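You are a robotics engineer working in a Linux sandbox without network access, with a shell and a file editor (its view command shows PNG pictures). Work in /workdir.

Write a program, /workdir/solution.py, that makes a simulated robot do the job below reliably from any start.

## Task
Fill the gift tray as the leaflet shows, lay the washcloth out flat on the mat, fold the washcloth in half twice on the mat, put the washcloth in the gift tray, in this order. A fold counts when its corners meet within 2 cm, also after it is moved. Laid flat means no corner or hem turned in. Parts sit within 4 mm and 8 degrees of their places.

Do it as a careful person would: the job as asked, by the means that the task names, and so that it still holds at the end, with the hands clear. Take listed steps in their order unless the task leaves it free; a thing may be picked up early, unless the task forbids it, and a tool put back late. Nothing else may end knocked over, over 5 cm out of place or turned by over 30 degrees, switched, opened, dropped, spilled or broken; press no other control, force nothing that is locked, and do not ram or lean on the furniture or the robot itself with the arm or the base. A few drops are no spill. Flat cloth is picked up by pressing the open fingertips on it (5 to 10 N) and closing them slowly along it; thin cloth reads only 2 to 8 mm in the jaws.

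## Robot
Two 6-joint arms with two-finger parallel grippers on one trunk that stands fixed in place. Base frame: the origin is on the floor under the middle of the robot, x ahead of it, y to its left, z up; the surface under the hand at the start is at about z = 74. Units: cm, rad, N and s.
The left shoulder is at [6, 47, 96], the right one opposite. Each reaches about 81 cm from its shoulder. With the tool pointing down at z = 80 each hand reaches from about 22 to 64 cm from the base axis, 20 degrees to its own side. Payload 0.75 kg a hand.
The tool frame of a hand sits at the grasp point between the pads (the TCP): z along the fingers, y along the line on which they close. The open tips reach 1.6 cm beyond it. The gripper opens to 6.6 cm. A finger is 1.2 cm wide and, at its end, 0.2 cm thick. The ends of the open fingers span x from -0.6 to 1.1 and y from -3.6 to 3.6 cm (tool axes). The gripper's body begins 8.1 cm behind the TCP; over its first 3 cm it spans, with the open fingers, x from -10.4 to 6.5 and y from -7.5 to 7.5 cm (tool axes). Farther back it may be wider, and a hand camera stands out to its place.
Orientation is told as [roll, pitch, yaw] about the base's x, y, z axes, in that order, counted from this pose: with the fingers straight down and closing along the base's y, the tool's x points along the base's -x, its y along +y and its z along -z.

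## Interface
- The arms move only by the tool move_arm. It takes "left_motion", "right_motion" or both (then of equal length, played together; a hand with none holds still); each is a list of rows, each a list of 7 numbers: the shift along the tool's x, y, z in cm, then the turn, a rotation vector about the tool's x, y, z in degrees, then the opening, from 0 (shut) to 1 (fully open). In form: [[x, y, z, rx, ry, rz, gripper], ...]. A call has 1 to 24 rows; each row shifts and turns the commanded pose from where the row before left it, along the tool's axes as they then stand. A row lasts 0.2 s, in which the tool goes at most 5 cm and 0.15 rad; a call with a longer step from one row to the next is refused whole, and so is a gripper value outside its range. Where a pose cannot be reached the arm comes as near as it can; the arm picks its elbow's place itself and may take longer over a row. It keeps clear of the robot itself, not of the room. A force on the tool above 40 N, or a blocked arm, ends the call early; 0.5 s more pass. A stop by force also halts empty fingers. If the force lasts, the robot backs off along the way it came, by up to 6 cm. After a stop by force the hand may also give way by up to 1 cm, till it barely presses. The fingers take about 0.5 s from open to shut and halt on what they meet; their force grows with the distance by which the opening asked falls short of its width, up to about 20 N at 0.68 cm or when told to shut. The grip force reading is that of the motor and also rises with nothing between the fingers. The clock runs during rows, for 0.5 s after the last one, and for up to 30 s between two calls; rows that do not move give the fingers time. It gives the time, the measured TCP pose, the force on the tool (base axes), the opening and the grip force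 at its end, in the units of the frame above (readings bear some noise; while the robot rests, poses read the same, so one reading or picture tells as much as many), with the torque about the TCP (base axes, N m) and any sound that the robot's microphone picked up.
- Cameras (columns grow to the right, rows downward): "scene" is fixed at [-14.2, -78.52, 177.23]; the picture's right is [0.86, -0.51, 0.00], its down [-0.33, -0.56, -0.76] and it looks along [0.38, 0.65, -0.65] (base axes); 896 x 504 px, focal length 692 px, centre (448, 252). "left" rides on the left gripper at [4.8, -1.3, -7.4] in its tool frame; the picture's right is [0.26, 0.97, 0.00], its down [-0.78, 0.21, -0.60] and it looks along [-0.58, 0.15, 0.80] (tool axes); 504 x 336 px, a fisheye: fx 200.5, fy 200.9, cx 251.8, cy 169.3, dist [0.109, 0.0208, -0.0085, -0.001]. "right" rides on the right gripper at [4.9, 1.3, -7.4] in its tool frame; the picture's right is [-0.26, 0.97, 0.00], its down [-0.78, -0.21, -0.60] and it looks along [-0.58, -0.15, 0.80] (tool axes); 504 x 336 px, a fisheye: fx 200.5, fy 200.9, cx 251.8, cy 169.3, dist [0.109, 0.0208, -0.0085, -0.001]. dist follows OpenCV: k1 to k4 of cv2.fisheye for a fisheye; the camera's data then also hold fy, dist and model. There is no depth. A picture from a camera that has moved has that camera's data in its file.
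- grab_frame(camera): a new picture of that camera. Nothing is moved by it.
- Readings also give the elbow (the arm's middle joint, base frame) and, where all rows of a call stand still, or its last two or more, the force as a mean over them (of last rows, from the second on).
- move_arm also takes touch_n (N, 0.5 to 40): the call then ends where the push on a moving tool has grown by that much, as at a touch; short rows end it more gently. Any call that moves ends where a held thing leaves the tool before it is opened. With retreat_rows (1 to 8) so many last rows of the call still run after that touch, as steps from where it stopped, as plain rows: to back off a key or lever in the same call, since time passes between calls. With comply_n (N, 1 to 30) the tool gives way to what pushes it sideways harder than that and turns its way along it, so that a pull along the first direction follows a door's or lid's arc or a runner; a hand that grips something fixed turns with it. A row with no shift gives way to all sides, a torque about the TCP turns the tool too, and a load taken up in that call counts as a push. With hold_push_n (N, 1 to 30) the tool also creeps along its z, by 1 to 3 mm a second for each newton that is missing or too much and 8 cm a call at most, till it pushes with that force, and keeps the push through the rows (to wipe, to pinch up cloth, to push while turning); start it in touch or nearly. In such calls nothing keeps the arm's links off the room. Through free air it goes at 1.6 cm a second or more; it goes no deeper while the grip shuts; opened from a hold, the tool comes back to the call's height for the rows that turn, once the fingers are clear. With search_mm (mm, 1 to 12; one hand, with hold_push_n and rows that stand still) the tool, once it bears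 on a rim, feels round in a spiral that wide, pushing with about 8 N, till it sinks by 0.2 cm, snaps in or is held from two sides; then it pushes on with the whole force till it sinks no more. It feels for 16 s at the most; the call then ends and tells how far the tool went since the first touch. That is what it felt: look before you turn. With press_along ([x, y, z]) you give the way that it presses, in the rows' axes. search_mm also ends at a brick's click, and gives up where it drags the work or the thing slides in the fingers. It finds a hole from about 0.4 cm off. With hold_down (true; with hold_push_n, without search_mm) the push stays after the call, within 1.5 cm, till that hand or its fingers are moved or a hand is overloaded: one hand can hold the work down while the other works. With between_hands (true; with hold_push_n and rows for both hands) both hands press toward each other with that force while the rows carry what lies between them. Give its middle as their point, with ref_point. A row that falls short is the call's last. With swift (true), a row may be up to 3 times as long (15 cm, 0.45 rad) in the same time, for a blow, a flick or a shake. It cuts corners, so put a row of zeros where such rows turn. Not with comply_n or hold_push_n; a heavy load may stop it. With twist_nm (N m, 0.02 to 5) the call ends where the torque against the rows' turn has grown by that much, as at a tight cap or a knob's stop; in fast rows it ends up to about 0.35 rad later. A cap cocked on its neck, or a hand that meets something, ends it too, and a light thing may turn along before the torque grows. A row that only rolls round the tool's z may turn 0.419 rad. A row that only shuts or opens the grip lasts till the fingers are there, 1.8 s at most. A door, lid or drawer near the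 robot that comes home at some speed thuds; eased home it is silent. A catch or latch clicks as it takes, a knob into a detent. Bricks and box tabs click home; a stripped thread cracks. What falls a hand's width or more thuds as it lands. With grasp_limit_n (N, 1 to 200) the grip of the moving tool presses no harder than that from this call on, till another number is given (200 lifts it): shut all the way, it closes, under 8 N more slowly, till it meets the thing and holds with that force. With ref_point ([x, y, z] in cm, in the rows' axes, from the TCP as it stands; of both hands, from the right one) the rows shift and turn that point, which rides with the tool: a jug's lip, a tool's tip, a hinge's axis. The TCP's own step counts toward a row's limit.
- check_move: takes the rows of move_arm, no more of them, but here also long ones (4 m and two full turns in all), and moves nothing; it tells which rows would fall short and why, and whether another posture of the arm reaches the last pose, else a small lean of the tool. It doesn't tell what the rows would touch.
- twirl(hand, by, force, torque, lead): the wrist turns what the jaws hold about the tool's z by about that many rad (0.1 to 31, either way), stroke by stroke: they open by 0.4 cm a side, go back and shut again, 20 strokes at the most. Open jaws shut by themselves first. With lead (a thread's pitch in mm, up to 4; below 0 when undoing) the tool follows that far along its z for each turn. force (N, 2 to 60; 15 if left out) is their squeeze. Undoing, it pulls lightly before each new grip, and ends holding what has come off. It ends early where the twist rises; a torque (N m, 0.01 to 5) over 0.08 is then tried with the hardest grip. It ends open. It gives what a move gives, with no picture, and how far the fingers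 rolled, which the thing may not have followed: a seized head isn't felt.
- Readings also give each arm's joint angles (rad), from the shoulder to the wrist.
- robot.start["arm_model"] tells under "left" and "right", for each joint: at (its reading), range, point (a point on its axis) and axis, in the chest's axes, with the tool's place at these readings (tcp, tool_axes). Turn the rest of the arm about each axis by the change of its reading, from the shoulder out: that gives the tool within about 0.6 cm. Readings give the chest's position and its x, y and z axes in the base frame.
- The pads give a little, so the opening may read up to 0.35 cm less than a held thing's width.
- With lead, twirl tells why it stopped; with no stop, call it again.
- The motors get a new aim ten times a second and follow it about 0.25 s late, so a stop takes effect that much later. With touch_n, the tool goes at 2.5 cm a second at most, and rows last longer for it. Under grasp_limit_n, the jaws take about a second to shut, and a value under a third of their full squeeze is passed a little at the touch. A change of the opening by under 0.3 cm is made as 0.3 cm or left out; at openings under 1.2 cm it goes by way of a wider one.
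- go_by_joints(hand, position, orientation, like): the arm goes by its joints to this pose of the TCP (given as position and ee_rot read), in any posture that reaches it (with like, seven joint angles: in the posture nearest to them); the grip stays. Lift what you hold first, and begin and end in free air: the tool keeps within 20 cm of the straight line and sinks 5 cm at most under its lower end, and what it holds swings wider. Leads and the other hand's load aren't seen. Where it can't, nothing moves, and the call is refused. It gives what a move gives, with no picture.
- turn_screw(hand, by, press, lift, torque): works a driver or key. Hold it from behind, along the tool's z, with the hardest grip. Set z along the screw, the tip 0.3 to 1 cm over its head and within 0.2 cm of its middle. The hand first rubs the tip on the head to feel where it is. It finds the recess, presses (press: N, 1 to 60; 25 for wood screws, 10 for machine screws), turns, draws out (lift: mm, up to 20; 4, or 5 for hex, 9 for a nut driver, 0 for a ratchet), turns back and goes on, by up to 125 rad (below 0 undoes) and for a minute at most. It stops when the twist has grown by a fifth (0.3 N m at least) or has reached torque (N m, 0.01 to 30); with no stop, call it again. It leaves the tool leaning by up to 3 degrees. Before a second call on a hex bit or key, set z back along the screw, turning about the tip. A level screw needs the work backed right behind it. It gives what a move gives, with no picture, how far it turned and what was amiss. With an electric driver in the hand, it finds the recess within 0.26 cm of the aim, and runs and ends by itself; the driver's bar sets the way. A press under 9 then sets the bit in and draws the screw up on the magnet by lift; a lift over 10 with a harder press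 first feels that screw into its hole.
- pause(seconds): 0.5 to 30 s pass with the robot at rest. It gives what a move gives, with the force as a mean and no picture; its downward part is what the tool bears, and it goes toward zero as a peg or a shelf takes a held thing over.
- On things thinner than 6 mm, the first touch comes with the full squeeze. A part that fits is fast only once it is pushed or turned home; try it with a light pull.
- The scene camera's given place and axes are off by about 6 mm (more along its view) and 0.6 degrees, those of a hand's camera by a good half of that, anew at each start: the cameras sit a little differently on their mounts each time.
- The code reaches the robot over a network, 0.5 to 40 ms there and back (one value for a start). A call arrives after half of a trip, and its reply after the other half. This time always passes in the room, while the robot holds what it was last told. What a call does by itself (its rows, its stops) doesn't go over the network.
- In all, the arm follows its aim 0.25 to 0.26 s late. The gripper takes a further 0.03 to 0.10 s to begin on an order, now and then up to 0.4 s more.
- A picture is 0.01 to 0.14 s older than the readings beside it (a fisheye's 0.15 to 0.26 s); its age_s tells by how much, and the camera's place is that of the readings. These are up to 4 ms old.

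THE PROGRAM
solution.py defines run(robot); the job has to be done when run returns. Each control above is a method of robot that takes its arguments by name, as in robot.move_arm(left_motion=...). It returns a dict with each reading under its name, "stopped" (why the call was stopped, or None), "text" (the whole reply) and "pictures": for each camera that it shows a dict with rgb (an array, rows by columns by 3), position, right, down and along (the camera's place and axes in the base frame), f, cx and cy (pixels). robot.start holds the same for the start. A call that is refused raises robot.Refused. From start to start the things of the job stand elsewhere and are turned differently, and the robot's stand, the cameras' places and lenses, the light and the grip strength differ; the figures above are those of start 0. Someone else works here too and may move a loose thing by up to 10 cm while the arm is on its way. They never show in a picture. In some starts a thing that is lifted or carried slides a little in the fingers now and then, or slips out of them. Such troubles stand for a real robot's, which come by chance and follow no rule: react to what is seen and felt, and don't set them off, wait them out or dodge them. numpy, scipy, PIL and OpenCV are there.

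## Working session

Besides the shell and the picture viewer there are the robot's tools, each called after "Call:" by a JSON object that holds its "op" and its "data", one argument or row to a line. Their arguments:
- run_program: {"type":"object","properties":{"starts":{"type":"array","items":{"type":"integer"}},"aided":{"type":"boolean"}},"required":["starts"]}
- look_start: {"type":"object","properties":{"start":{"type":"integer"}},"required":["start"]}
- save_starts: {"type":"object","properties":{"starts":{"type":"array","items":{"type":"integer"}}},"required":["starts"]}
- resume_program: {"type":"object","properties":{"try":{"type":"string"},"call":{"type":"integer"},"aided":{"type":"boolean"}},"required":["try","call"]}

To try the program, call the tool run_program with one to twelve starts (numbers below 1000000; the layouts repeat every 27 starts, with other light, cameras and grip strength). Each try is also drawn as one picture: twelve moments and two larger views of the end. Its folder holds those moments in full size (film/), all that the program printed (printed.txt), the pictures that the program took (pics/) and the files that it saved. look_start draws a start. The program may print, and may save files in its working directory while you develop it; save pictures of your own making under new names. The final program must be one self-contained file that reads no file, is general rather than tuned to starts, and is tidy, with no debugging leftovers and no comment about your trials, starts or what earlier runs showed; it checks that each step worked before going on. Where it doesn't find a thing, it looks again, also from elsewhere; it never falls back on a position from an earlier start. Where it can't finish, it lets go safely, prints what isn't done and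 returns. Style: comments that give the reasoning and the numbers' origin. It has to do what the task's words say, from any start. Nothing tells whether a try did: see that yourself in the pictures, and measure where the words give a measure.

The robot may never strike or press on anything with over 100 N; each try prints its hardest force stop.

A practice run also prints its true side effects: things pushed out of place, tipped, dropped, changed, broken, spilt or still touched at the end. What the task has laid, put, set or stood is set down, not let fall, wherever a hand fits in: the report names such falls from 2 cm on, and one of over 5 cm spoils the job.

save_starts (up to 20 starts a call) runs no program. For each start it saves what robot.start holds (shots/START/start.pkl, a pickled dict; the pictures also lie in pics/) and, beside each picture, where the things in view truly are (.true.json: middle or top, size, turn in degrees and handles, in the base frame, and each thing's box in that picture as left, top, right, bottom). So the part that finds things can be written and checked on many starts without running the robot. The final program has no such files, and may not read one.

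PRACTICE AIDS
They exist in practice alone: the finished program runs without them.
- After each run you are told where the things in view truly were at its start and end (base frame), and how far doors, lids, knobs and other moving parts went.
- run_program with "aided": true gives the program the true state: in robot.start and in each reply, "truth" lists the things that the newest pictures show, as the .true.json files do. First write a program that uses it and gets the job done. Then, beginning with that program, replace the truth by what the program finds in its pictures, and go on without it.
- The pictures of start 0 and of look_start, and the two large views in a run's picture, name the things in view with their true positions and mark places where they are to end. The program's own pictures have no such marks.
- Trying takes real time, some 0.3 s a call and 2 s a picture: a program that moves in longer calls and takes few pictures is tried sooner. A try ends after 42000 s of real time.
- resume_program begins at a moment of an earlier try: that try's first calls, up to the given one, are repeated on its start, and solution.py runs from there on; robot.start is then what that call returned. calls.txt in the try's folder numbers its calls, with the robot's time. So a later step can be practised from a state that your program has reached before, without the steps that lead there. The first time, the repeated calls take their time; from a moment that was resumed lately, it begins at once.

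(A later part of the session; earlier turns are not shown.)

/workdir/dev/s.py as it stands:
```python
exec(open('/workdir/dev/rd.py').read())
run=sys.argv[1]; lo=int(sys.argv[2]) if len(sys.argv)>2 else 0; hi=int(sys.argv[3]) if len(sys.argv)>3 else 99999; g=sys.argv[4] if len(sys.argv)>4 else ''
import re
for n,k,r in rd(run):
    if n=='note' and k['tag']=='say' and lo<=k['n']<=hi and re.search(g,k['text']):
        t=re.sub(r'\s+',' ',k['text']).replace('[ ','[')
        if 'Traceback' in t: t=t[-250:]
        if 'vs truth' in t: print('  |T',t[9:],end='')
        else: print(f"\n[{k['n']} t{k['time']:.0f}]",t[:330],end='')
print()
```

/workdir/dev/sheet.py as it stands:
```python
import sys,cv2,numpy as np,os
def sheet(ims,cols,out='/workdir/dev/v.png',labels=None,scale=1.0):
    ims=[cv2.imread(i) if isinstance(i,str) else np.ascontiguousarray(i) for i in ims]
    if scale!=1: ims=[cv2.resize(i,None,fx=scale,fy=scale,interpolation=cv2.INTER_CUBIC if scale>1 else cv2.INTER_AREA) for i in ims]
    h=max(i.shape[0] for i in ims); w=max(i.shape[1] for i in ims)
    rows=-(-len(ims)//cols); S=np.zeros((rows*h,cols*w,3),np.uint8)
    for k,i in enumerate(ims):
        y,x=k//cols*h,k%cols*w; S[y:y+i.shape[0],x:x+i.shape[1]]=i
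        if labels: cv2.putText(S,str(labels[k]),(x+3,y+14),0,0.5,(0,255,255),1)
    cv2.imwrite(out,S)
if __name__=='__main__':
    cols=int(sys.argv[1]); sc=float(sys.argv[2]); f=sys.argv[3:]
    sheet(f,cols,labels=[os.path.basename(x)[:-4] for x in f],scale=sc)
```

View /workdir/runs/033_start519/film.png

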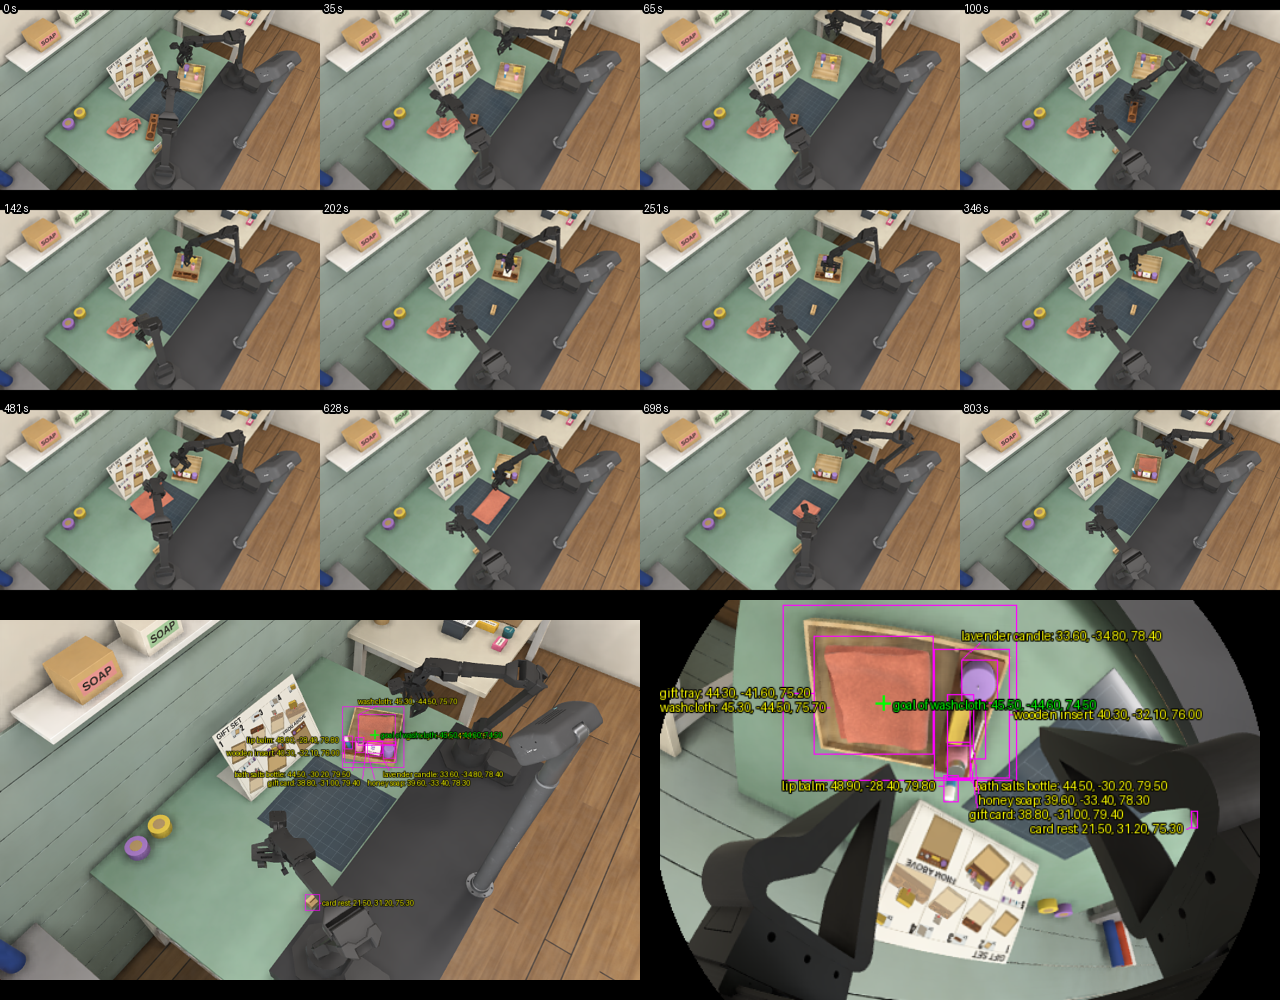

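```bash
cd /workdir; python3 dev/s.py 033_start519 257 290 '.' | cut -c1-170; python3 dev/s.py 033_start519 535 700 '.' | cut -c1-170; echo; for s in 513 515 516 519 521 523 527 532 534; do echo -n "== $s"; python3 dev/s.py 033_start$s 0 900 'seated lip' | cut -c1-120; done; cat dev/rd.py | head -60
```

```text
[257 t336] refit lip balm held [0.03 0.09 0.1 0.32 -0.78 -0.06] 0.73 48
[257 t336] refit insert [0.08 0.27 0.37 -0.18 -0.38 -0.03] 0.8 92
[259 t339] way [1. 0.04 0. ]
[260 t340] sweep [-0.28 -0.01 -0.3 ] [-0.22 -0.09 -0.22 -0.78 17.7 0.15] [1. 1. 0.9]
[261 t342] sweep [0.5 0.02 -0.47] [0.15 -0.14 -0.53 -0.94 19.03 -0.25] [-6.3 -4. 1.7]
[262 t343] sweep [0.9 0.03 -0.7 ] [0.65 -0.13 -0.68 -0.72 18.39 -0.03] [-6.6 -3.9 2.8]
[263 t344] sweep [1.15 0.04 -0.82] [0.99 -0.11 -0.8 -0.73 18.1 -0.03] [-6.3 -4.6 2.7]
[264 t346] sweep [0.99 -0.11 -1.1 ] [1.21 -0.03 -0.88 0.04 -0.12 0.22] [4.8 0.5 -1.7]
[265 t347] sweep [1.21 -0.03 -2. ] [1.44 -0.06 -1.39 -0.1 -0.74 -0.03] [-2.2 -2.7 9.6]
[272 t354] refit insert [-0.72 -0.11 -0.29 0.06 0.21 0.02] 0.65 71
[272 t354] seated lip balm [0.27 0.09 -0.51 0.01 -0.15 -0.02] 0.29
[278 t361] refit insert [-0.11 0. -0. -0.01 -0.01 0.07] 0.68 26
[278 t361] seated lip balm [-0. -0.02 0.02 -1.83 0.63 -0. ] 0.48
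[278 t361] refit insert [0. 0. 0. -0.01 -0.02 -0.03] 0.71 27
[282 t368] refit card rest [0.1 -0.22 -0.04 0.13 0.05 -1.06] 0.89 112
[285 t371] take card rest [-0.02 -0.05 0.15] [0.1 -0.1 0.5]
[286 t372] width 3.11
[290 t377] refit card rest held [0.03 0.1 -0.03 0.16 0.11 0.18] 0.77 76

[536 t759] size [15.87 16.27] 239 -61.0
[542 t768] guess (3, 2, [[-1.1, -0.5, 0.3], [-0.0, -0.8, 0.9], [-0.2, -0.0, 1.6], [-1.0, -0.6, 2.8]]) misfit 23.0
[542 t768] odds 0.955
[542 t768] DONE do_cloth
[548 t780] refit insert [0.12 0.1 -0.12 -0.13 0.14 0.06] 0.72 60
[548 t780] seated soap [-0.14 0.1 -0.22 1.67 -1.08 0.17] 0.72
[548 t780] seated candle [-0.23 0.02 -0. 0.02 0.19 -0. ] 0.69
[548 t780] seated bottle [-0.02 -0.02 0.04 -0.5 -0.97 0.08] 0.61
[548 t780] seated lip balm [-0.08 -0.29 -0.03 1.25 0.75 0. ] 0.31
[554 t788] refit insert [0.02 0.02 -0.1 -0.01 0.11 0.1 ] 0.68 67
[554 t788] seated lip balm [-0.46 -0.42 -0.09 0.74 0.1 -0.01] 0.33
[560 t796] DONE check_gifts
[562 t803] DONE stand_clear

== 513
[261 t351] seated lip balm [-0.18 0.04 -0.1 -0.53 -0.72 -1.63] 0.86
[658 t952] seated lip balm [-0.1 0.41 -0.04 0.21 -0.21 -0. ] 0.3
== 515
[261 t346] seated lip balm [-0.32 -0.01 -0.07 -0.05 -0.03 -0.01] 0.86
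[267 t353] seated lip balm [-0.23 -0.07 -0.16 0.02 -0.32 0. ] 0.87
[654 t939] seated lip balm [-0.03 -0.09 -0.01 -0.44 0.18 0.01] 0.79
== 516
[298 t396] seated lip balm [-0.23 -0.04 0. 0.28 -0.16 0.01] 0.8
[589 t818] seated lip balm [0. 0. 0. 0. 0. 0.] 0.0
[595 t826] seated lip balm [0. 0. 0. 0. 0. 0.] 0.0
== 519
[272 t354] seated lip balm [0.27 0.09 -0.51 0.01 -0.15 -0.02] 0.29
[278 t361] seated lip balm [-0. -0.02 0.02 -1.83 0.63 -0. ] 0.48
[548 t780] seated lip balm [-0.08 -0.29 -0.03 1.25 0.75 0. ] 0.31
[554 t788] seated lip balm [-0.46 -0.42 -0.09 0.74 0.1 -0.01] 0.33
== 521
[256 t324] seated lip balm [-0.25 -0.04 -0.26 -0.13 -0.02 0.24] 0.84
[502 t686] seated lip balm [0.03 -0. -0.03 -0.18 -0.09 0.01] 0.78
== 523
[377 t523] seated lip balm [0.02 0.02 -0.12 0.06 -0.02 -1.83] 0.81
[604 t862] seated lip balm [-0.04 0.08 -0.02 0.09 -0.18 0. ] 0.85
== 527
[309 t403] seated lip balm [-0.21 -0.09 -0.37 -0.01 0.02 0.03] 0.84
[588 t834] seated lip balm [-0.03 -0.09 -0.01 -0.3 0.38 0. ] 0.88
== 532
[361 t526] seated lip balm [-0.31 -0.04 -0.17 -0.26 -0.26 0.01] 0.92
[367 t534] seated lip balm [-0.22 -0.05 -0.15 0.48 0.16 -0. ] 0.82
[598 t881] seated lip balm [0. 0. 0. 0. 0. 0.] 0.0
[604 t888] seated lip balm [0. 0. 0. 0. 0. 0.] 0.0
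== 534
[294 t369] seated lip balm [0.09 0.08 -0.06 -0.37 -0. 0. ] 0.88
[688 t963] seated lip balm [-0.08 -0.03 0.18 -0.38 0.46 -0. ] 0.77
import sys,pickle,glob; sys.path.insert(0,'/workdir/dev')
import os,time
SRC=sorted(glob.glob('/workdir/src/[a-y]_*.py'))
exec(''.join(open(f).read() for f in SRC))
from sheet import sheet
np.set_printoptions(precision=2,suppress=True,linewidth=200)
import functools
@functools.lru_cache(2)
def _chunk(run,k): return pickle.load(open(f'/workdir/runs/{run}/pics_{k}.pkl','rb'))
class Pic(dict):
    def __getitem__(s,key):
        v=dict.__getitem__(s,key)
        return cv2.imdecode(_chunk(s.run,v//70)[v%70],cv2.IMREAD_UNCHANGED) if key=='rgb' else v
class Png(dict):
    def __getitem__(s,key):
        v=dict.__getitem__(s,key)
        return cv2.imread(f'/workdir/runs/{s.run}/pics/{v}.png')[:,:,::-1].copy() if key=='rgb' else v
def stream(run):
    log=[]; f=open(f'/workdir/runs/{run}/stream.pkl','rb')
    while True:
        try: log.append(pickle.load(f))
        except Exception: break
    names=iter(sorted((os.path.basename(f)[:-4] for f in glob.glob(f'/workdir/runs/{run}/pics/*.png') if not os.path.basename(f).startswith('000')),key=lambda n:int(n.split('_')[0])))
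    for n,k,r in log[1:]:
        for c,p in list((r.get('pictures') or {}).items()):
            p['rgb']=next(names); assert p['rgb'].endswith(c); r['pictures'][c]=Png(p); r['pictures'][c].run=run
    return log
def rd(run):
    if os.path.exists(f'/workdir/runs/{run}/stream.pkl'): return stream(run)
    log=pickle.load(open(f'/workdir/runs/{run}/log.pkl','rb'))
    for n,k,r in log[1:]:
        for c,p in list((r.get('pictures') or {}).items()):
            if isinstance(p['rgb'],int): r['pictures'][c]=Pic(p); r['pictures'][c].run=run
    return log
def runs(*prefixes): return sorted(f.split('/')[-2] for r in prefixes for f in glob.glob(f'/workdir/runs/{r}*/log.pkl')+glob.glob(f'/workdir/runs/{r}*/stream.pkl'))
def calls(log): return [e for e in log if e[0] not in ('note','start')]
def tdict(tr): return {a['name']+('_goal' if 'top' in a and a['name']=='gift tray' else ''):a for a in tr or []}
def views(log, final=True, only=None):
    """Views of a log; calibration pictures get the final calibration"""
    st=log[0][2]; arms={h:Arm(h,st) for h in ('left','right')}; out=[]; tr=tdict(st.get('truth'))
    cal=[k for n,k,r in log if n=='note' and k['tag']=='cal']
    for n,k,r in log:
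        if r.get('truth'): tr={**tr,**tdict(r['truth'])}
        if n=='grab_frame': pic=r['pictures'][k['camera']]
        if n=='note' and k['tag']=='view' and (only is None or k['n'] in only):
            a=arms[k['arm']]; a.q=k['q']; a.errors=k['errors']; a.mounts=k['mounts']; a.width=k['width']
            if final and cal and k['n']<=cal[0]['n']: a.errors=cal[0]['errors'][a.name]; a.mounts=cal[0]['mounts'][a.name]
            v=View(pic,a.tool@a.mount(),a); v.balance(k['colour']); v.truth=tr; v.n=k['n']; v.width=a.width; out.append(v)
    return out
def bgr(v): return np.uint8(v.rgb[:,:,::-1]).copy()
def TPv(v,name): a=v.truth[name]; return upright(*a['centre'],a.get('yaw',0))
def rectify(v,F,xr,yr,res,z=0):
    X,Y=np.meshgrid(np.arange(xr[0],xr[1],res),np.arange(yr[1],yr[0],-res))
    uv=v.project(apply(F,np.stack([X,Y,np.full_like(X,z)],-1))).astype(np.float32)
    return cv2.remap(bgr(v),uv[...,0],uv[...,1],cv2.INTER_CUBIC)
def says(run, grep=''):
    for n,k,r in rd(run):
        if n=='note' and k['tag']=='say' and grep in k['text']: print(f"[{k['n']} t{k['time']:.0f}]",k['text'])
def shots(log):
    """(call number, camera, picture, scene tag)"""
```

```bash
cd /workdir; cat src/e_bench.py
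```

```text
# ---------------------------------------------------------------------------
# Looking for things, moving among them, taking them and setting them down
# ---------------------------------------------------------------------------

def hand_solids(width, margin):
    """Fingers and body of a hand; the camera stands out at the body's front."""
    return finger_solids(width, margin) + [
        box_solid((-10.4 - margin, -7.5 - margin, -25), (6.5 + margin, 7.5 + margin, -8.1 + margin)),
        box_solid((2, -3.5, -12), (7.0 + margin, 3.5, -6.5 + margin))]


def inside(points, solids):
    return np.any([(points @ solid[:, :3].T <= solid[:, 3]).all(-1) for solid in solids], axis=0)


def backed(M, distance):
    return M @ pose((0, 0, -distance))


class Grip:
    """A way to hold a thing: a point between the fingertips in its frame, the
    direction (yaw) in which the jaws close, what they then read and how far they open
    before, and a tilt about the line of closing."""

    def __init__(self, point, closing, width, opening, tilt=0.0):
        R = rot(np.radians(tilt) * heading(closing)) @ spin(closing - 90) @ DOWN_AXES
        self.tool = pose(point - R @ TIPS, R)
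        self.width, self.opening, self.cost = width, opening, 0.0


# For each shape, best first: the height of the fingertips above its foot, the
# direction of closing, its width there and the opening. In its place the insert
# stands 1.1 cm above the rim, and the gifts have neighbours along x, but for the
# soap, which has the card along y. The tips end 1.3 cm or more above the insert.
GRIPS = {INSERT: [(2.2, 90, 5.8, 6.6)], REST: [(0.9, 90, 3.2, 5.0)],
         CARD: [(3.4, 90, 0.25, 3.0), (4.6, 0, 6.0, 6.6)], SOAP: [(2.9, 0, 6.0, 6.6), (2.9, 90, 2.2, 4.2)],
         CANDLE: [(2.9, 90, 4.2, 6.2)], BOTTLE: [(3.3, 90, 3.2, 5.2)], BALM: [(3.6, 90, 1.7, 3.8)]}


def grips(shape, places):
    """The grips with level jaws and fingers from above at all of a thing's places,
    the most upright first. Past 50 degrees the hand's body would touch the table."""
    # An insert that has fallen among the gifts may have to be taken off its middle.
    offsets = (0, 4, -4) if shape is INSERT and places[0][2, 3] > MAT_TOP + 0.25 else (0,)
    kinds, found = [(pose((x, 0, height)), *kind) for x in offsets for height, *kind in GRIPS[shape]], []
    if shape is SOAP:   # lying flat, it can also be taken by its top and its foot
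        kinds.append((pose(shape.middle, rot([0, np.pi / 2, 0])), 0, shape.size[2], 6.2))
    elif not shape.period and min(map(lean_of, places)) > 45:   # a drum may have rolled up to a wall
        height, closing, width, _ = GRIPS[shape][0]
        kinds += [(pose((0, 0, height + along)), closing, width, width + 0.9) for along in (0, -1.3, 1.3, -2.2)]
    for rank, (frame, closing, width, opening) in enumerate(kinds):
        # On a thing that lies, the tips reach past its middle as far as the table allows.
        room = (places[0] @ frame)[2, 3] - apply(places[0], shape.points)[:, 2].min()
        for flip, tilt in itertools.product((0, 180), range(-90, 91, 5)):
            grip = Grip(np.zeros(3), closing + flip, width, opening, tilt)
            lean = lean_of(places[0] @ frame @ grip.tool)
            bite = min(0.9, room - 0.15 - np.sin(np.radians(lean))) * (lean_of(places[0]) > 45)
            grip.tool = frame @ backed(grip.tool, -max(0.0, bite))
            tools = [place @ grip.tool for place in places]
            grip.cost = max(map(lean_of, tools)) / 10 + 10 * rank
            if all(M[2, 2] < 0 and lean_of(M) <= 51 and abs(M[2, 1]) < 0.4 for M in tools):
                found.append(grip)
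    return sorted(found, key=lambda grip: grip.cost)


# The arm strays by 2 to 3 mm even on a short way, and the seats leave 1.5 to 2 mm
# in all. So a part comes in tilted and short of its seat: its low side dips in,
# meets the far wall and draws the light tray along, till the high side drops in too.
# The slopes along x and y (degrees) are about two thirds of those that would jam.
ENTRY_SLOPES = {INSERT: (3, 4.5), CARD: (6, 12), SOAP: (7, 7), CANDLE: (10, 10), BOTTLE: (13, 13), BALM: (18, 18)}
ENTRY_SHORT, ENTRY_PAST = 0.28, 0.2


class Entry:
    """A sweep of a part over its seat in a level direction, in the axes of the seat's rim."""

    def __init__(self, shape, way, across_first=True):
        self.way = np.sign(way) if shape.period else unit(way)
        self.slope = np.radians(ENTRY_SLOPES[shape]) * self.way[:2]
        self.start = -ENTRY_SHORT * self.way
        dips = np.abs(self.slope) * shape.size[:2] / 2
        # A block goes in along one axis, is levelled that way, and then goes along the other.
        # Going across first, its long sides guide it; going across last, they square the tray to it.
        axes = np.eye(3)[[1, 0] if across_first else [0, 1]]
        self.legs = list(self.way * axes) if shape.period else [self.way]
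        self.last_shares = axes[1, :2]
        # The height of the foot's middle when it lands, and of its high side above that at the end.
        self.landing, self.dip = (dips[0] - dips[1], dips @ self.last_shares) if shape.period else (0.0, norm(dips))
        # Between the legs, the foot's height and the shares of its slopes.
        self.between = (-self.landing, (1, 1)) if across_first else (-self.dip, self.last_shares)
        self.clearance = dips[0] if shape.period else self.dip
        self.push = self.way if across_first else self.legs[-1]

    def at(self, place, z, shares=(1, 1)):
        return pose(place * (1, 1, 0) + UP * z, rot(np.cross(UP, np.r_[self.slope * shares, 0])))


# The share of a thing's edge points that a true fit has at least, where it is not 0.45.
LEAST_SHARE = {TRAY: 0.3, CARD: 0.3, INSERT: 0.55}


class Bench(Body):
    """The robot with what it knows of its table."""

    def __init__(self, robot):
        super().__init__(robot)
        self.things = {shape: Thing(shape) for shape in (TRAY, INSERT, REST, CARD, SOAP, CANDLE, BOTTLE, BALM)}
        self.mat = None
        self.cloth_points = np.zeros((0, 3))

    def known(self, *but):
        return [thing for thing in self.things.values() if thing.offset is not None and thing not in but]

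    def load(self, arm):
        return [thing for thing in self.known() if thing.rides_on(arm)]

    def busy(self, arm):
        """Whether a hand holds a thing, or up to four layers of cloth."""
        return bool(self.load(arm)) or (arm.opening == 0 and 0.12 < arm.width < 1.5)

    def floor(self, point):
        on_mat = np.abs(apply(inv(self.mat), point)[:2]).max() < MAT_HALF
        return MAT_TOP if on_mat else TABLE

    def other(self, arm):
        return self.right if arm is self.left else self.left

    def nearest(self, point):
        return self.left if point[1] > 0 else self.right

    # ---- moving

    def obstacles(self, *but):
        return np.vstack([np.zeros((0, 3))] + [thing.points for thing in self.known(*but)])

    @staticmethod
    def clashes(M, solids, points):
        """Whether solids in the tool frame would hold any of the points at the pose M."""
        return inside(apply(inv(M), points[norm(points - M[:3, 3]) < 22]), solids).any()

    def solids(self, arm, width, margin):
        """The hand and a box round each thing that it carries, in the tool frame."""
        solids = hand_solids(width, margin)
        for thing in self.load(arm):
            to_thing = inv(thing.pose) @ arm.tool
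            box = box_solid(thing.shape.low - margin, thing.shape.high + margin)
            solids.append(np.c_[box[:, :3] @ to_thing[:3, :3], box[:, 3] - box[:, :3] @ to_thing[:3, 3]])
        return solids

    def move(self, arm, *path, **options):
        arrived = super().move(arm, *path, **options)
        self.check_hold(arm)
        return arrived

    def travel(self, arm, goal, opening=None, speed=25.0):
        """Goes up, across and down to a pose. A load goes no higher than it takes to
        clear the things on the way: what slips from a low hand does not fall far."""
        self.make_way(self.other(arm), goal)
        load, start = self.load(arm), arm.tool
        solids = self.solids(arm, max(arm.width, opening or 0), 0.8)
        points = np.vstack([self.obstacles(*load), self.cloth_points])
        lowest = min(start[2, 3], goal[2, 3]) if load else TABLE + 12
        path = None
        for z in lowest + np.arange(0, 24):
            ends = [M if z <= M[2, 3] else arm.leaning(raised(M, z - M[2, 3])) for M in (start, goal)]
            joints = [arm.solve(M, WRIST_REACH + 0.7) for M in ends]
            if any(q is None for q in joints):
                continue
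            path = [M for M, plain in zip(ends, (start, goal)) if M is not plain] + [goal]
            way = [pose(ends[0][:3, 3] + share * (ends[1] - ends[0])[:3, 3],
                        arm.true(joints[0] + share * (joints[1] - joints[0]))[:3, :3])
                   for share in np.linspace(0, 1, 24)[1:-1]]
            # Under way the arm sags by up to 1.5 cm more than where it comes to rest.
            sags = [min(1.5, *(norm((M - end)[:2, 3]) / 3 for end in ends)) for M in way]
            if not any(self.clashes(raised(M, -sag), solids, points) or arm.meets_plate(M) for M, sag in zip(way, sags)):
                break
        if path is None:
            raise Lost(f"the {arm.name} hand has no way to {goal[:3, 3].round()}")
        if not self.move(arm, *path, speed=speed, opening=opening):
            raise Lost(f"the {arm.name} hand was stopped on its way")

    def parking(self, arm):
        return arm.reaching((30, arm.side * 38, 102), -arm.side * 50, 10)

    def rise(self, arm):
        """Lifts a low hand straight up, clear of all that stands on the table."""
        above = arm.leaning(raised(arm.tool, TABLE + 13 - arm.tool[2, 3]))
        if arm.tool[2, 3] < TABLE + 11.5 and arm.can(above):
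            self.move(arm, above)

    def make_way(self, arm, goal):
        """Parks an empty hand if it is within 32 cm of where the other one is going."""
        near = arm.side * (arm.tool[1, 3] - goal[1, 3]) < 32
        if near and not self.busy(arm) and norm(arm.tool[:3, 3] - self.parking(arm)[:3, 3]) > 3:
            self.rise(arm)
            self.move(arm, self.parking(arm), speed=25)

    # ---- looking

    def area(self):
        """The table within reach; it ends 2.4 cm before the mat, and 70 cm either side of its middle."""
        x, y = self.mat[:2, 3]
        return (x - MAT_HALF - 1.4, max(-72, y - 66)), (68, min(60, y + 66))

    def survey(self, turn=0.0):
        """Pictures of the whole table from three distances a side. A loaded hand stays."""
        arms = [arm for arm in self.arms if not self.busy(arm)]
        views = [self.look(arm) for arm in self.arms if arm not in arms]
        for arm in arms:
            self.rise(arm)
        for x, z, tilt in ((26, 103, 0), (37, 104, 4), (45, 102, 16)):
            paths = {arm: [arm.reaching((x, arm.side * (31 - turn / 3), z), -arm.side * turn, tilt)] for arm in arms}
            self.move_both(paths, 25, {arm: FULL_OPEN for arm in arms})
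            views += [self.look(arm) for arm in arms]
        return views

    def views_of(self, arm, point, distance):
        """Pictures of a place from two sides, for depth."""
        views = []
        for turn, ahead in ((-35, 0), (35, 14)):
            M = arm.viewing(point, distance, arm.azimuth(point) + turn, 0, ahead)
            if M is not None:
                aside = shifted(M, heading(arm.azimuth(point) + 90) * turn * distance / 130)
                self.travel(arm, aside if arm.can(aside) else M, FULL_OPEN)
                views.append(self.look(arm))
        return views

    def spot(self, thing, views, area, fallen=False):
        """Searches pictures for a thing; True if it is there."""
        floors = [TABLE + 0.25]
        insert = self.things[INSERT]
        if thing.shape in POCKETS and insert.carrier is self.things[TRAY]:
            floors += [insert.pose[2, 3] + INSERT_TOP - depth for depth in (0, POCKET_DEPTH)]
        if thing.shape is CARD:
            floors.append(TABLE + 0.9)   # in its rest
        riders = [other for other in self.known() if other.rides_on(thing)]
        last, seat = None if thing.offset is None else thing.pose, None
        host = self.things[TRAY] if thing is insert else insert
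        if thing.shape in SEATS and last is not None and host.rides_on(self.things[TRAY]) | (thing is insert):
            seat = host.pose @ SEATS[thing.shape]
            seat = seat if norm((seat - last)[:2, 3]) < 3 else None
        M = search(thing.shape, views, self.known(thing, *riders), area, floors, last, seat, fallen)
        if M is None:
            return False
        if thing.offset is not None and thing.shape.period < 360 and M[2, 2] > 0.9:
            # Of the turns that look alike, the one nearest to the last known is meant.
            change = yaw_of(thing.pose) - yaw_of(M)
            M = M @ upright(0, 0, 0, change - (wrap(change, 180) if thing.shape.period else 0))
        support = self.support(thing, M)
        if lean_of(M) > 60:   # the pictures tell the height of a lying thing less well than its floor does
            floor = support.pose[2, 3] + TRAY_FLOOR if support else self.floor(M[:3, 3])
            M = raised(M, max(0.0, floor - apply(M, thing.shape.points)[:, 2].min()))
        thing.settle(M, support)
        if thing.shape is TRAY and insert.seated:
            any(self.refit(insert, view) for view in views if facing(view, insert.middle, 40))
        return True

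    def support(self, thing, M):
        """The thing that another one stands in, if any."""
        for shape in (INSERT, REST, TRAY) if thing.shape in POCKETS else (TRAY,) if thing.shape is INSERT else ():
            host = self.things[shape]
            if host.offset is not None and (np.abs(apply(inv(host.pose), M[:3, 3])[:2]) < shape.size[:2] / 2).all():
                return host
        return None

    def around(self, place):
        low, high = self.area()
        return np.maximum(place[:2] - 16, low), np.minimum(place[:2] + 16, high)

    def find(self, thing, places=(), fallen=False):
        """Looks for a thing round its last place, or closely at other likely places,
        and then over the whole table, twice. Returns the pictures that show it."""
        spots = [] if thing.offset is None else [(thing.middle, 30), (thing.middle, 19)]
        for place, distance in spots + [(place, 19) for place in places]:
            place = np.r_[place[:2], TABLE + 2]
            arm = self.nearest(place)
            if self.busy(arm):   # the other hand looks across, from well away
                arm, distance = self.other(arm), distance + 22
            views = self.views_of(arm, place, distance)
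            if views and self.spot(thing, views, self.around(place), fallen):
                return views
        for turn in (0, 60):
            views = self.survey(turn)
            if self.spot(thing, views, self.area(), fallen):
                return views
        raise Trouble(f"the {thing.name} was not found")

    def refit(self, thing, view, swivels=()):
        """Corrects a thing's pose by a close picture; False if it is not about there.
        A held thing is also tried as if it had swivelled in the jaws by so many degrees."""
        if thing.shape is CARD and isinstance(thing.carrier, Thing):
            thing = thing.carrier   # seen from above, a standing card is a mere line
        held = isinstance(thing.carrier, Arm)
        spread, axes = (HELD, view.tool) if held else (ASKEW if 5 < lean_of(thing.pose) < 85 else RESTING, None)
        reaches = (5.0, 11.0, 25.0)
        if thing.shape is TRAY:
            # From close by its pale, parallel edges are mistaken for one another, and
            # the pictures that found it are better. This one only confirms them.
            spread, reaches = np.array(RESTING) / 25, (3.5,)
        fits = []
        while len(fits) < len(reaches) and not any(fit[1] > 0.75 for fit in fits):
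            fits.append(fit_shape(thing.shape, thing.pose, [view], self.known(thing), reaches[len(fits)], spread, axes))
        M, share, count = max(fits, key=lambda fit: fit[1])
        for swivel in swivels:
            guess = view.tool @ pose(R=rot([0, np.radians(swivel), 0])) @ thing.offset
            fit = fit_shape(thing.shape, guess, [view], self.known(thing), 14.0, spread, axes)
            if fit[1] > share + 0.08:
                M, share, count = fit
        say("refit", thing.name, "held" * held, to_six(inv(thing.pose) @ M) * [1, 1, 1, 57, 57, 57], round(share, 2), count)
        if share < LEAST_SHARE.get(thing.shape, 0.45) or count < 20:
            return False
        if thing.shape is INSERT and thing.seated:
            # The insert is a close fit in the tray and far easier to see, so it places both.
            tray = M @ inv(BAY)
            thing.carrier.settle(upright(*tray[:2, 3], M[2, 3] - TRAY_FLOOR, yaw_of(tray)), None)
        else:
            thing.settle(M, thing.carrier)
        return True

    # ---- taking and setting down

    def riders(self, thing):
        return [other for other in self.known() if other.rides_on(thing)]

    def top(self, thing):
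        return max(other.points[:, 2].max() for other in [thing] + self.riders(thing))

    def best_grip(self, arm, thing, *places):
        """The cheapest grip that suits all the places, or None. Leaning costs, and so
        does a wrist near the end of its roll, which leaves no room to correct."""
        points, best = self.obstacles(thing, *self.riders(thing)), None
        for grip in grips(thing.shape, places):
            tools = [place @ grip.tool for place in places]
            if best and grip.cost >= best.cost:
                break
            if not all(arm.can(M, backed(M, 4)) for M in tools):
                continue
            if any(self.clashes(M, hand_solids(grip.opening if M is tools[0] else grip.width + 0.8, 0.1), points)
                   for M in tools):
                continue
            roll = max(map(arm.roll, tools))
            grip.cost += roll / 10 + 10 * max(0.0, roll - EASY_ROLL)
            if not best or grip.cost < best.cost:
                best = grip
        return best

    def check_hold(self, arm):
        """Raises Lost if the thing in a hand has slipped out: the jaws have closed."""
        for thing in self.load(arm):
            if thing.carrier is arm and arm.width < 0.5 * thing.held_width:
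                thing.settle(thing.pose, None)
                raise Lost(f"the {thing.name} slipped out of the {arm.name} hand")

    def close_on(self, arm, thing, grip, limit=200):
        """Brings the jaws round a thing and shuts them. Returns the tool's target."""
        depth = self.top(thing) - apply(thing.pose @ grip.tool, TIPS)[2]
        self.travel(arm, arm.leaning(backed(thing.pose @ grip.tool, depth + 2.5)), grip.opening)
        # The last look comes as late as it can, for the thing may have been moved.
        if not self.refit(thing, self.look(arm)):
            raise Lost(f"the {thing.name} is no longer where it was")
        target = thing.pose @ grip.tool
        self.move(arm, backed(target, depth + 0.7), speed=10)
        self.creep(arm, backed(target, depth + 0.5), TIPS, 0.15, 2)
        arrived = self.move(arm, target, speed=3, free=False, touch_n=20)
        # Too deep a grip would bring the fingertips down on the rim of the thing's seat, or into it.
        excess = (inv(target) @ arm.tool)[2, 3]
        if arrived and (excess > 0.22 or excess < -0.4 and norm(arm.force) < 5):
            say("excess", excess)
            self.move(arm, backed(target, 0.6 * excess), speed=3, free=False, touch_n=20)
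        say("take", thing.name, apply(inv(target), apply(arm.tool, TIPS)) - TIPS, arm.force)
        if (inv(target) @ arm.tool)[2, 3] > -0.6:
            self.grip(arm, 0, limit)
            say("width", arm.width)
            # The pads give by 0.05 to 0.35 cm. A reading beyond the width means that cloth is caught too.
            if max(grip.width - 0.5, grip.width / 3) < arm.width < grip.width + 0.1:
                return target
            self.grip(arm, grip.opening)
        self.move(arm, backed(target, depth + 2.0), speed=10)
        thing.missed = True
        raise Lost(f"the {arm.name} hand missed the {thing.name}")

    def take(self, arm, thing, goal):
        """Grips a thing so that it can be set down at the goal, and lifts it clear."""
        grip = self.best_grip(arm, thing, thing.pose, goal)
        if grip is None:
            raise Lost(f"the {arm.name} hand has no grip on the {thing.name}")
        target = self.close_on(arm, thing, grip)
        # A thing that stands in a seat must leave it straight up.
        lift = 2.4 if thing.carrier in (self.things[REST], self.things[INSERT]) else 1.5
        # Closing centres the thing between the pads, and squares it to them.
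        slide = (inv(arm.tool) @ target)[:3, 3] * (1, 0, 1)
        thing.origin, thing.held_width = thing.pose, arm.width
        thing.settle(arm.tool @ pose(slide) @ inv(grip.tool), arm)
        self.move(arm, raised(target, lift), speed=8)

    def let_go(self, arm, thing, carrier):
        """Opens the jaws by no more than neighbours allow, and backs off."""
        thing.settle(thing.pose, carrier)
        self.grip(arm, min(arm.width + 1.4, FULL_OPEN))
        self.move(arm, arm.leaning(backed(arm.tool, self.top(thing) - apply(arm.tool, TIPS)[2] + 2.5)), speed=12)

    def hover(self, arm, thing, goal):
        """Carries a thing to a pose and sees how it now sits in the jaws."""
        self.travel(arm, goal @ inv(thing.offset), speed=18)
        view = self.look(arm)
        self.check_hold(arm)
        self.refit(thing, view)
        return view

    def set_down(self, arm, thing, goal):
        self.hover(arm, thing, raised(goal, 1.5))
        self.move(arm, raised(goal, -0.25) @ inv(thing.offset), speed=6, free=False)
        say("set down", thing.name, to_six(inv(goal) @ thing.pose), arm.force)
        self.let_go(arm, thing, None)
        thing.settle(shifted(goal, (thing.pose - goal)[:3, 3] * (1, 1, 0)), None)

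    def lookout(self, arm, thing, host, mouth):
        """A place near a seat's mouth from where the held thing leaves edges of the
        host in view, both lengthwise and across. Near and low places are preferred."""
        solids, points = self.solids(arm, arm.width, 0.6), self.obstacles(thing)
        stand_in, choices = Thing(thing.shape), [(0.0, (0, 0, 7))]
        for offset in itertools.product((0, -5, 5), (4, -4, 10), (2.5, 7)):
            stand_in.settle(mouth @ pose(offset), None)
            M = stand_in.pose @ inv(thing.offset)
            if arm.can(M) and not self.clashes(M, solids, points):
                edges = visible_edges(host.shape, host.pose, arm.view.moved_to(M), self.known(host, thing) + [stand_in])
                shown = min(45, *np.abs(edges[:, 3:5]).sum(0))
                choices.append((shown - norm(offset) / 2 - 2 * offset[2], offset))
        return mouth @ pose(max(choices)[1])

    def entries(self, arm, thing, host, mouth):
        """The sweeps that the arm can make without touching the parts nearby. It
        strays most along its reach, so those that go that way come first."""
        inward = host.pose[:3, :3].T @ heading(arm.azimuth(mouth[:3, 3]) + 180) * (1, 1, 0)
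        solids, points, found = hand_solids(arm.width, 0.15), self.obstacles(thing), []
        for turn in (0, 180, 90, 270):
            way = spin(turn) @ inward
            if thing.shape is INSERT:
                way[1] = 1.0   # toward the end wall, not the small stops
            entry = Entry(thing.shape, way, thing.shape is not INSERT or thing.sweeps % 2 == 0)
            tools = [mouth @ M @ inv(thing.offset) for M in (entry.at(entry.start, 1.0), entry.at(0.4 * entry.way, -0.5))]
            if arm.can(*tools) and not any(self.clashes(M, solids, points) for M in tools):
                found.append(entry)
        return found

    def sweep(self, arm, thing, mouth, entry, depth):
        """Works a held part into its seat; True if it went all the way down."""
        def go(place, z, shares, speed=1.5):
            self.move(arm, mouth @ entry.at(place, z, shares) @ inv(thing.offset), speed=speed, free=False)
            say("sweep", np.r_[place[:2], z], to_six(inv(mouth) @ thing.pose) * [1, 1, 1, 57, 57, 57], arm.force)
            return (inv(mouth) @ thing.pose)[:3, 3]

        above = mouth @ entry.at(entry.start, entry.clearance + 0.5) @ inv(thing.offset)
        self.travel(arm, raised(above, 0.7), speed=12)
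        self.move(arm, above, speed=4)
        self.creep(arm, above, thing.offset[:3, 3], 0.15, 2)
        say("way", entry.way)
        # The arm gives by 1 cm to 8 N, and a part that hangs by one end swivels in the jaws
        # from 5 N on. So the aim lies only 3 mm below the part, and runs ahead of it
        # till friction is overcome.
        aim, shares = entry.start, (1, 1)
        foot = go(aim, entry.landing - 0.3, shares, 2)
        rim = max(0.0, foot[2] - entry.landing)
        for leg in entry.legs:
            if leg is not entry.legs[0]:
                foot = go(aim + 0.2 * entry.legs[0], rim + entry.between[0] - 0.25, entry.between[1])
                aim, shares = foot + 0.1 * entry.legs[0], entry.last_shares
            for lead in (0.3, 0.7, 1.1):
                aim = aim + leg * (ENTRY_PAST + lead - aim @ leg)
                foot = go(aim, max(foot[2] - 0.25, -0.7), shares)
                if foot @ leg > ENTRY_PAST - 0.05:
                    break
        # It keeps pushing on, tilted, till the high side is well below the rim.
        for z in (0.55, 0.85):
            aim = aim + 0.25 * entry.push
            foot = go(aim, rim - entry.dip - z, shares)
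            if foot[2] < rim - entry.dip - 0.25:
                foot = go(foot, min(foot[2] - 0.3, -1.1), (0, 0), 2)
                # A drum that is half-way in slides home once it is let go.
                return go(foot, -depth - 0.4, (0, 0), 3)[2] < rim - depth + (0.45 if thing.shape.period else 0.8)
        return False

    def tap(self, arm, card, mouth):
        """Pictures do not tell how far the card stands out of the jaws, and it slides under a
        push. So it is touched down on the wood between its slot and the soap's pocket."""
        place = mouth @ pose((0, -0.82, 0))
        self.travel(arm, raised(place, 1.2) @ inv(card.offset), speed=12)
        self.move(arm, raised(place, -0.45) @ inv(card.offset), speed=3, free=False)
        say("tap", to_six(inv(place) @ card.pose) * [1, 1, 1, 57, 57, 57], arm.force)
        card.settle(raised(card.pose, (mouth - card.pose)[2, 3]), arm)

    def fit_in(self, arm, thing, host, seat, depth, tries):
        """Puts a held thing into its seat (a pose in the host), so deep below a rim.
        False if it would not go in; it is then still held."""
        def mouth():
            return host.pose @ raised(seat, depth)

        for _ in range(tries):
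            view = self.hover(arm, thing, self.lookout(arm, thing, host, mouth()))
            if not self.refit(host, view):
                self.find(self.things[TRAY])
                if not self.refit(host, self.hover(arm, thing, self.lookout(arm, thing, host, mouth()))):
                    break
            entries = self.entries(arm, thing, host, mouth())
            if not entries:
                break
            if thing.shape is CARD:
                self.tap(arm, thing, mouth())
            # Each try takes another way; the insert takes each in both orders of its legs.
            entry = entries[thing.sweeps // (2 if thing.shape is INSERT else 1) % len(entries)]
            thing.sweeps += 1
            if self.sweep(arm, thing, mouth(), entry, depth):
                # The tray has come along: the seat is where the part is.
                tray = self.things[TRAY]
                tray.settle(shifted(tray.pose, (thing.pose - host.pose @ seat)[:3, 3] * (1, 1, 0)), None)
                self.let_go(arm, thing, host)
                thing.settle(host.pose @ seat, host)
                return True
            # It may have swivelled, so it comes out with room to spare and is looked at.
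            height = mouth()[2, 3] + 1.0 + thing.shape.size[0] / 10 - thing.pose[2, 3]
            self.move(arm, arm.leaning(raised(arm.tool, height)), speed=6)
            self.refit(thing, self.look(arm), (-10, 10, -20, 20, -30, 30))
        return False

    def persist(self, thing, step, tries=8):
        """Runs a step on a thing; after a failed grasp it finds the thing and starts over."""
        for _ in range(tries):
            try:
                return step()
            except MISHAPS as reason:
                self.report(reason)
                # Jaws that have shut over a pocket would grip it from inside as they open.
                for arm in self.arms:
                    if not self.busy(arm):
                        self.rise(arm)
                # It may have been moved along with what it stands in.
                tray, rest = self.things[TRAY], self.things[REST]
                if thing.rides_on(tray):
                    self.find(tray)
                sought = rest if thing.rides_on(rest) else thing
                if not isinstance(sought.carrier, Arm):
                    views = self.find(sought, fallen=True)
                    # What has fallen may have knocked the gifts over.
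                    for gift in self.known(sought, *(self.things[shape] for shape in (TRAY, INSERT, REST, CARD))):
                        if gift.carrier in (tray, None) and norm(gift.middle - sought.middle) < 18:
                            self.spot(gift, views, self.around(gift.middle), fallen=True)
        raise Trouble(f"the {thing.name} could not be handled")
```

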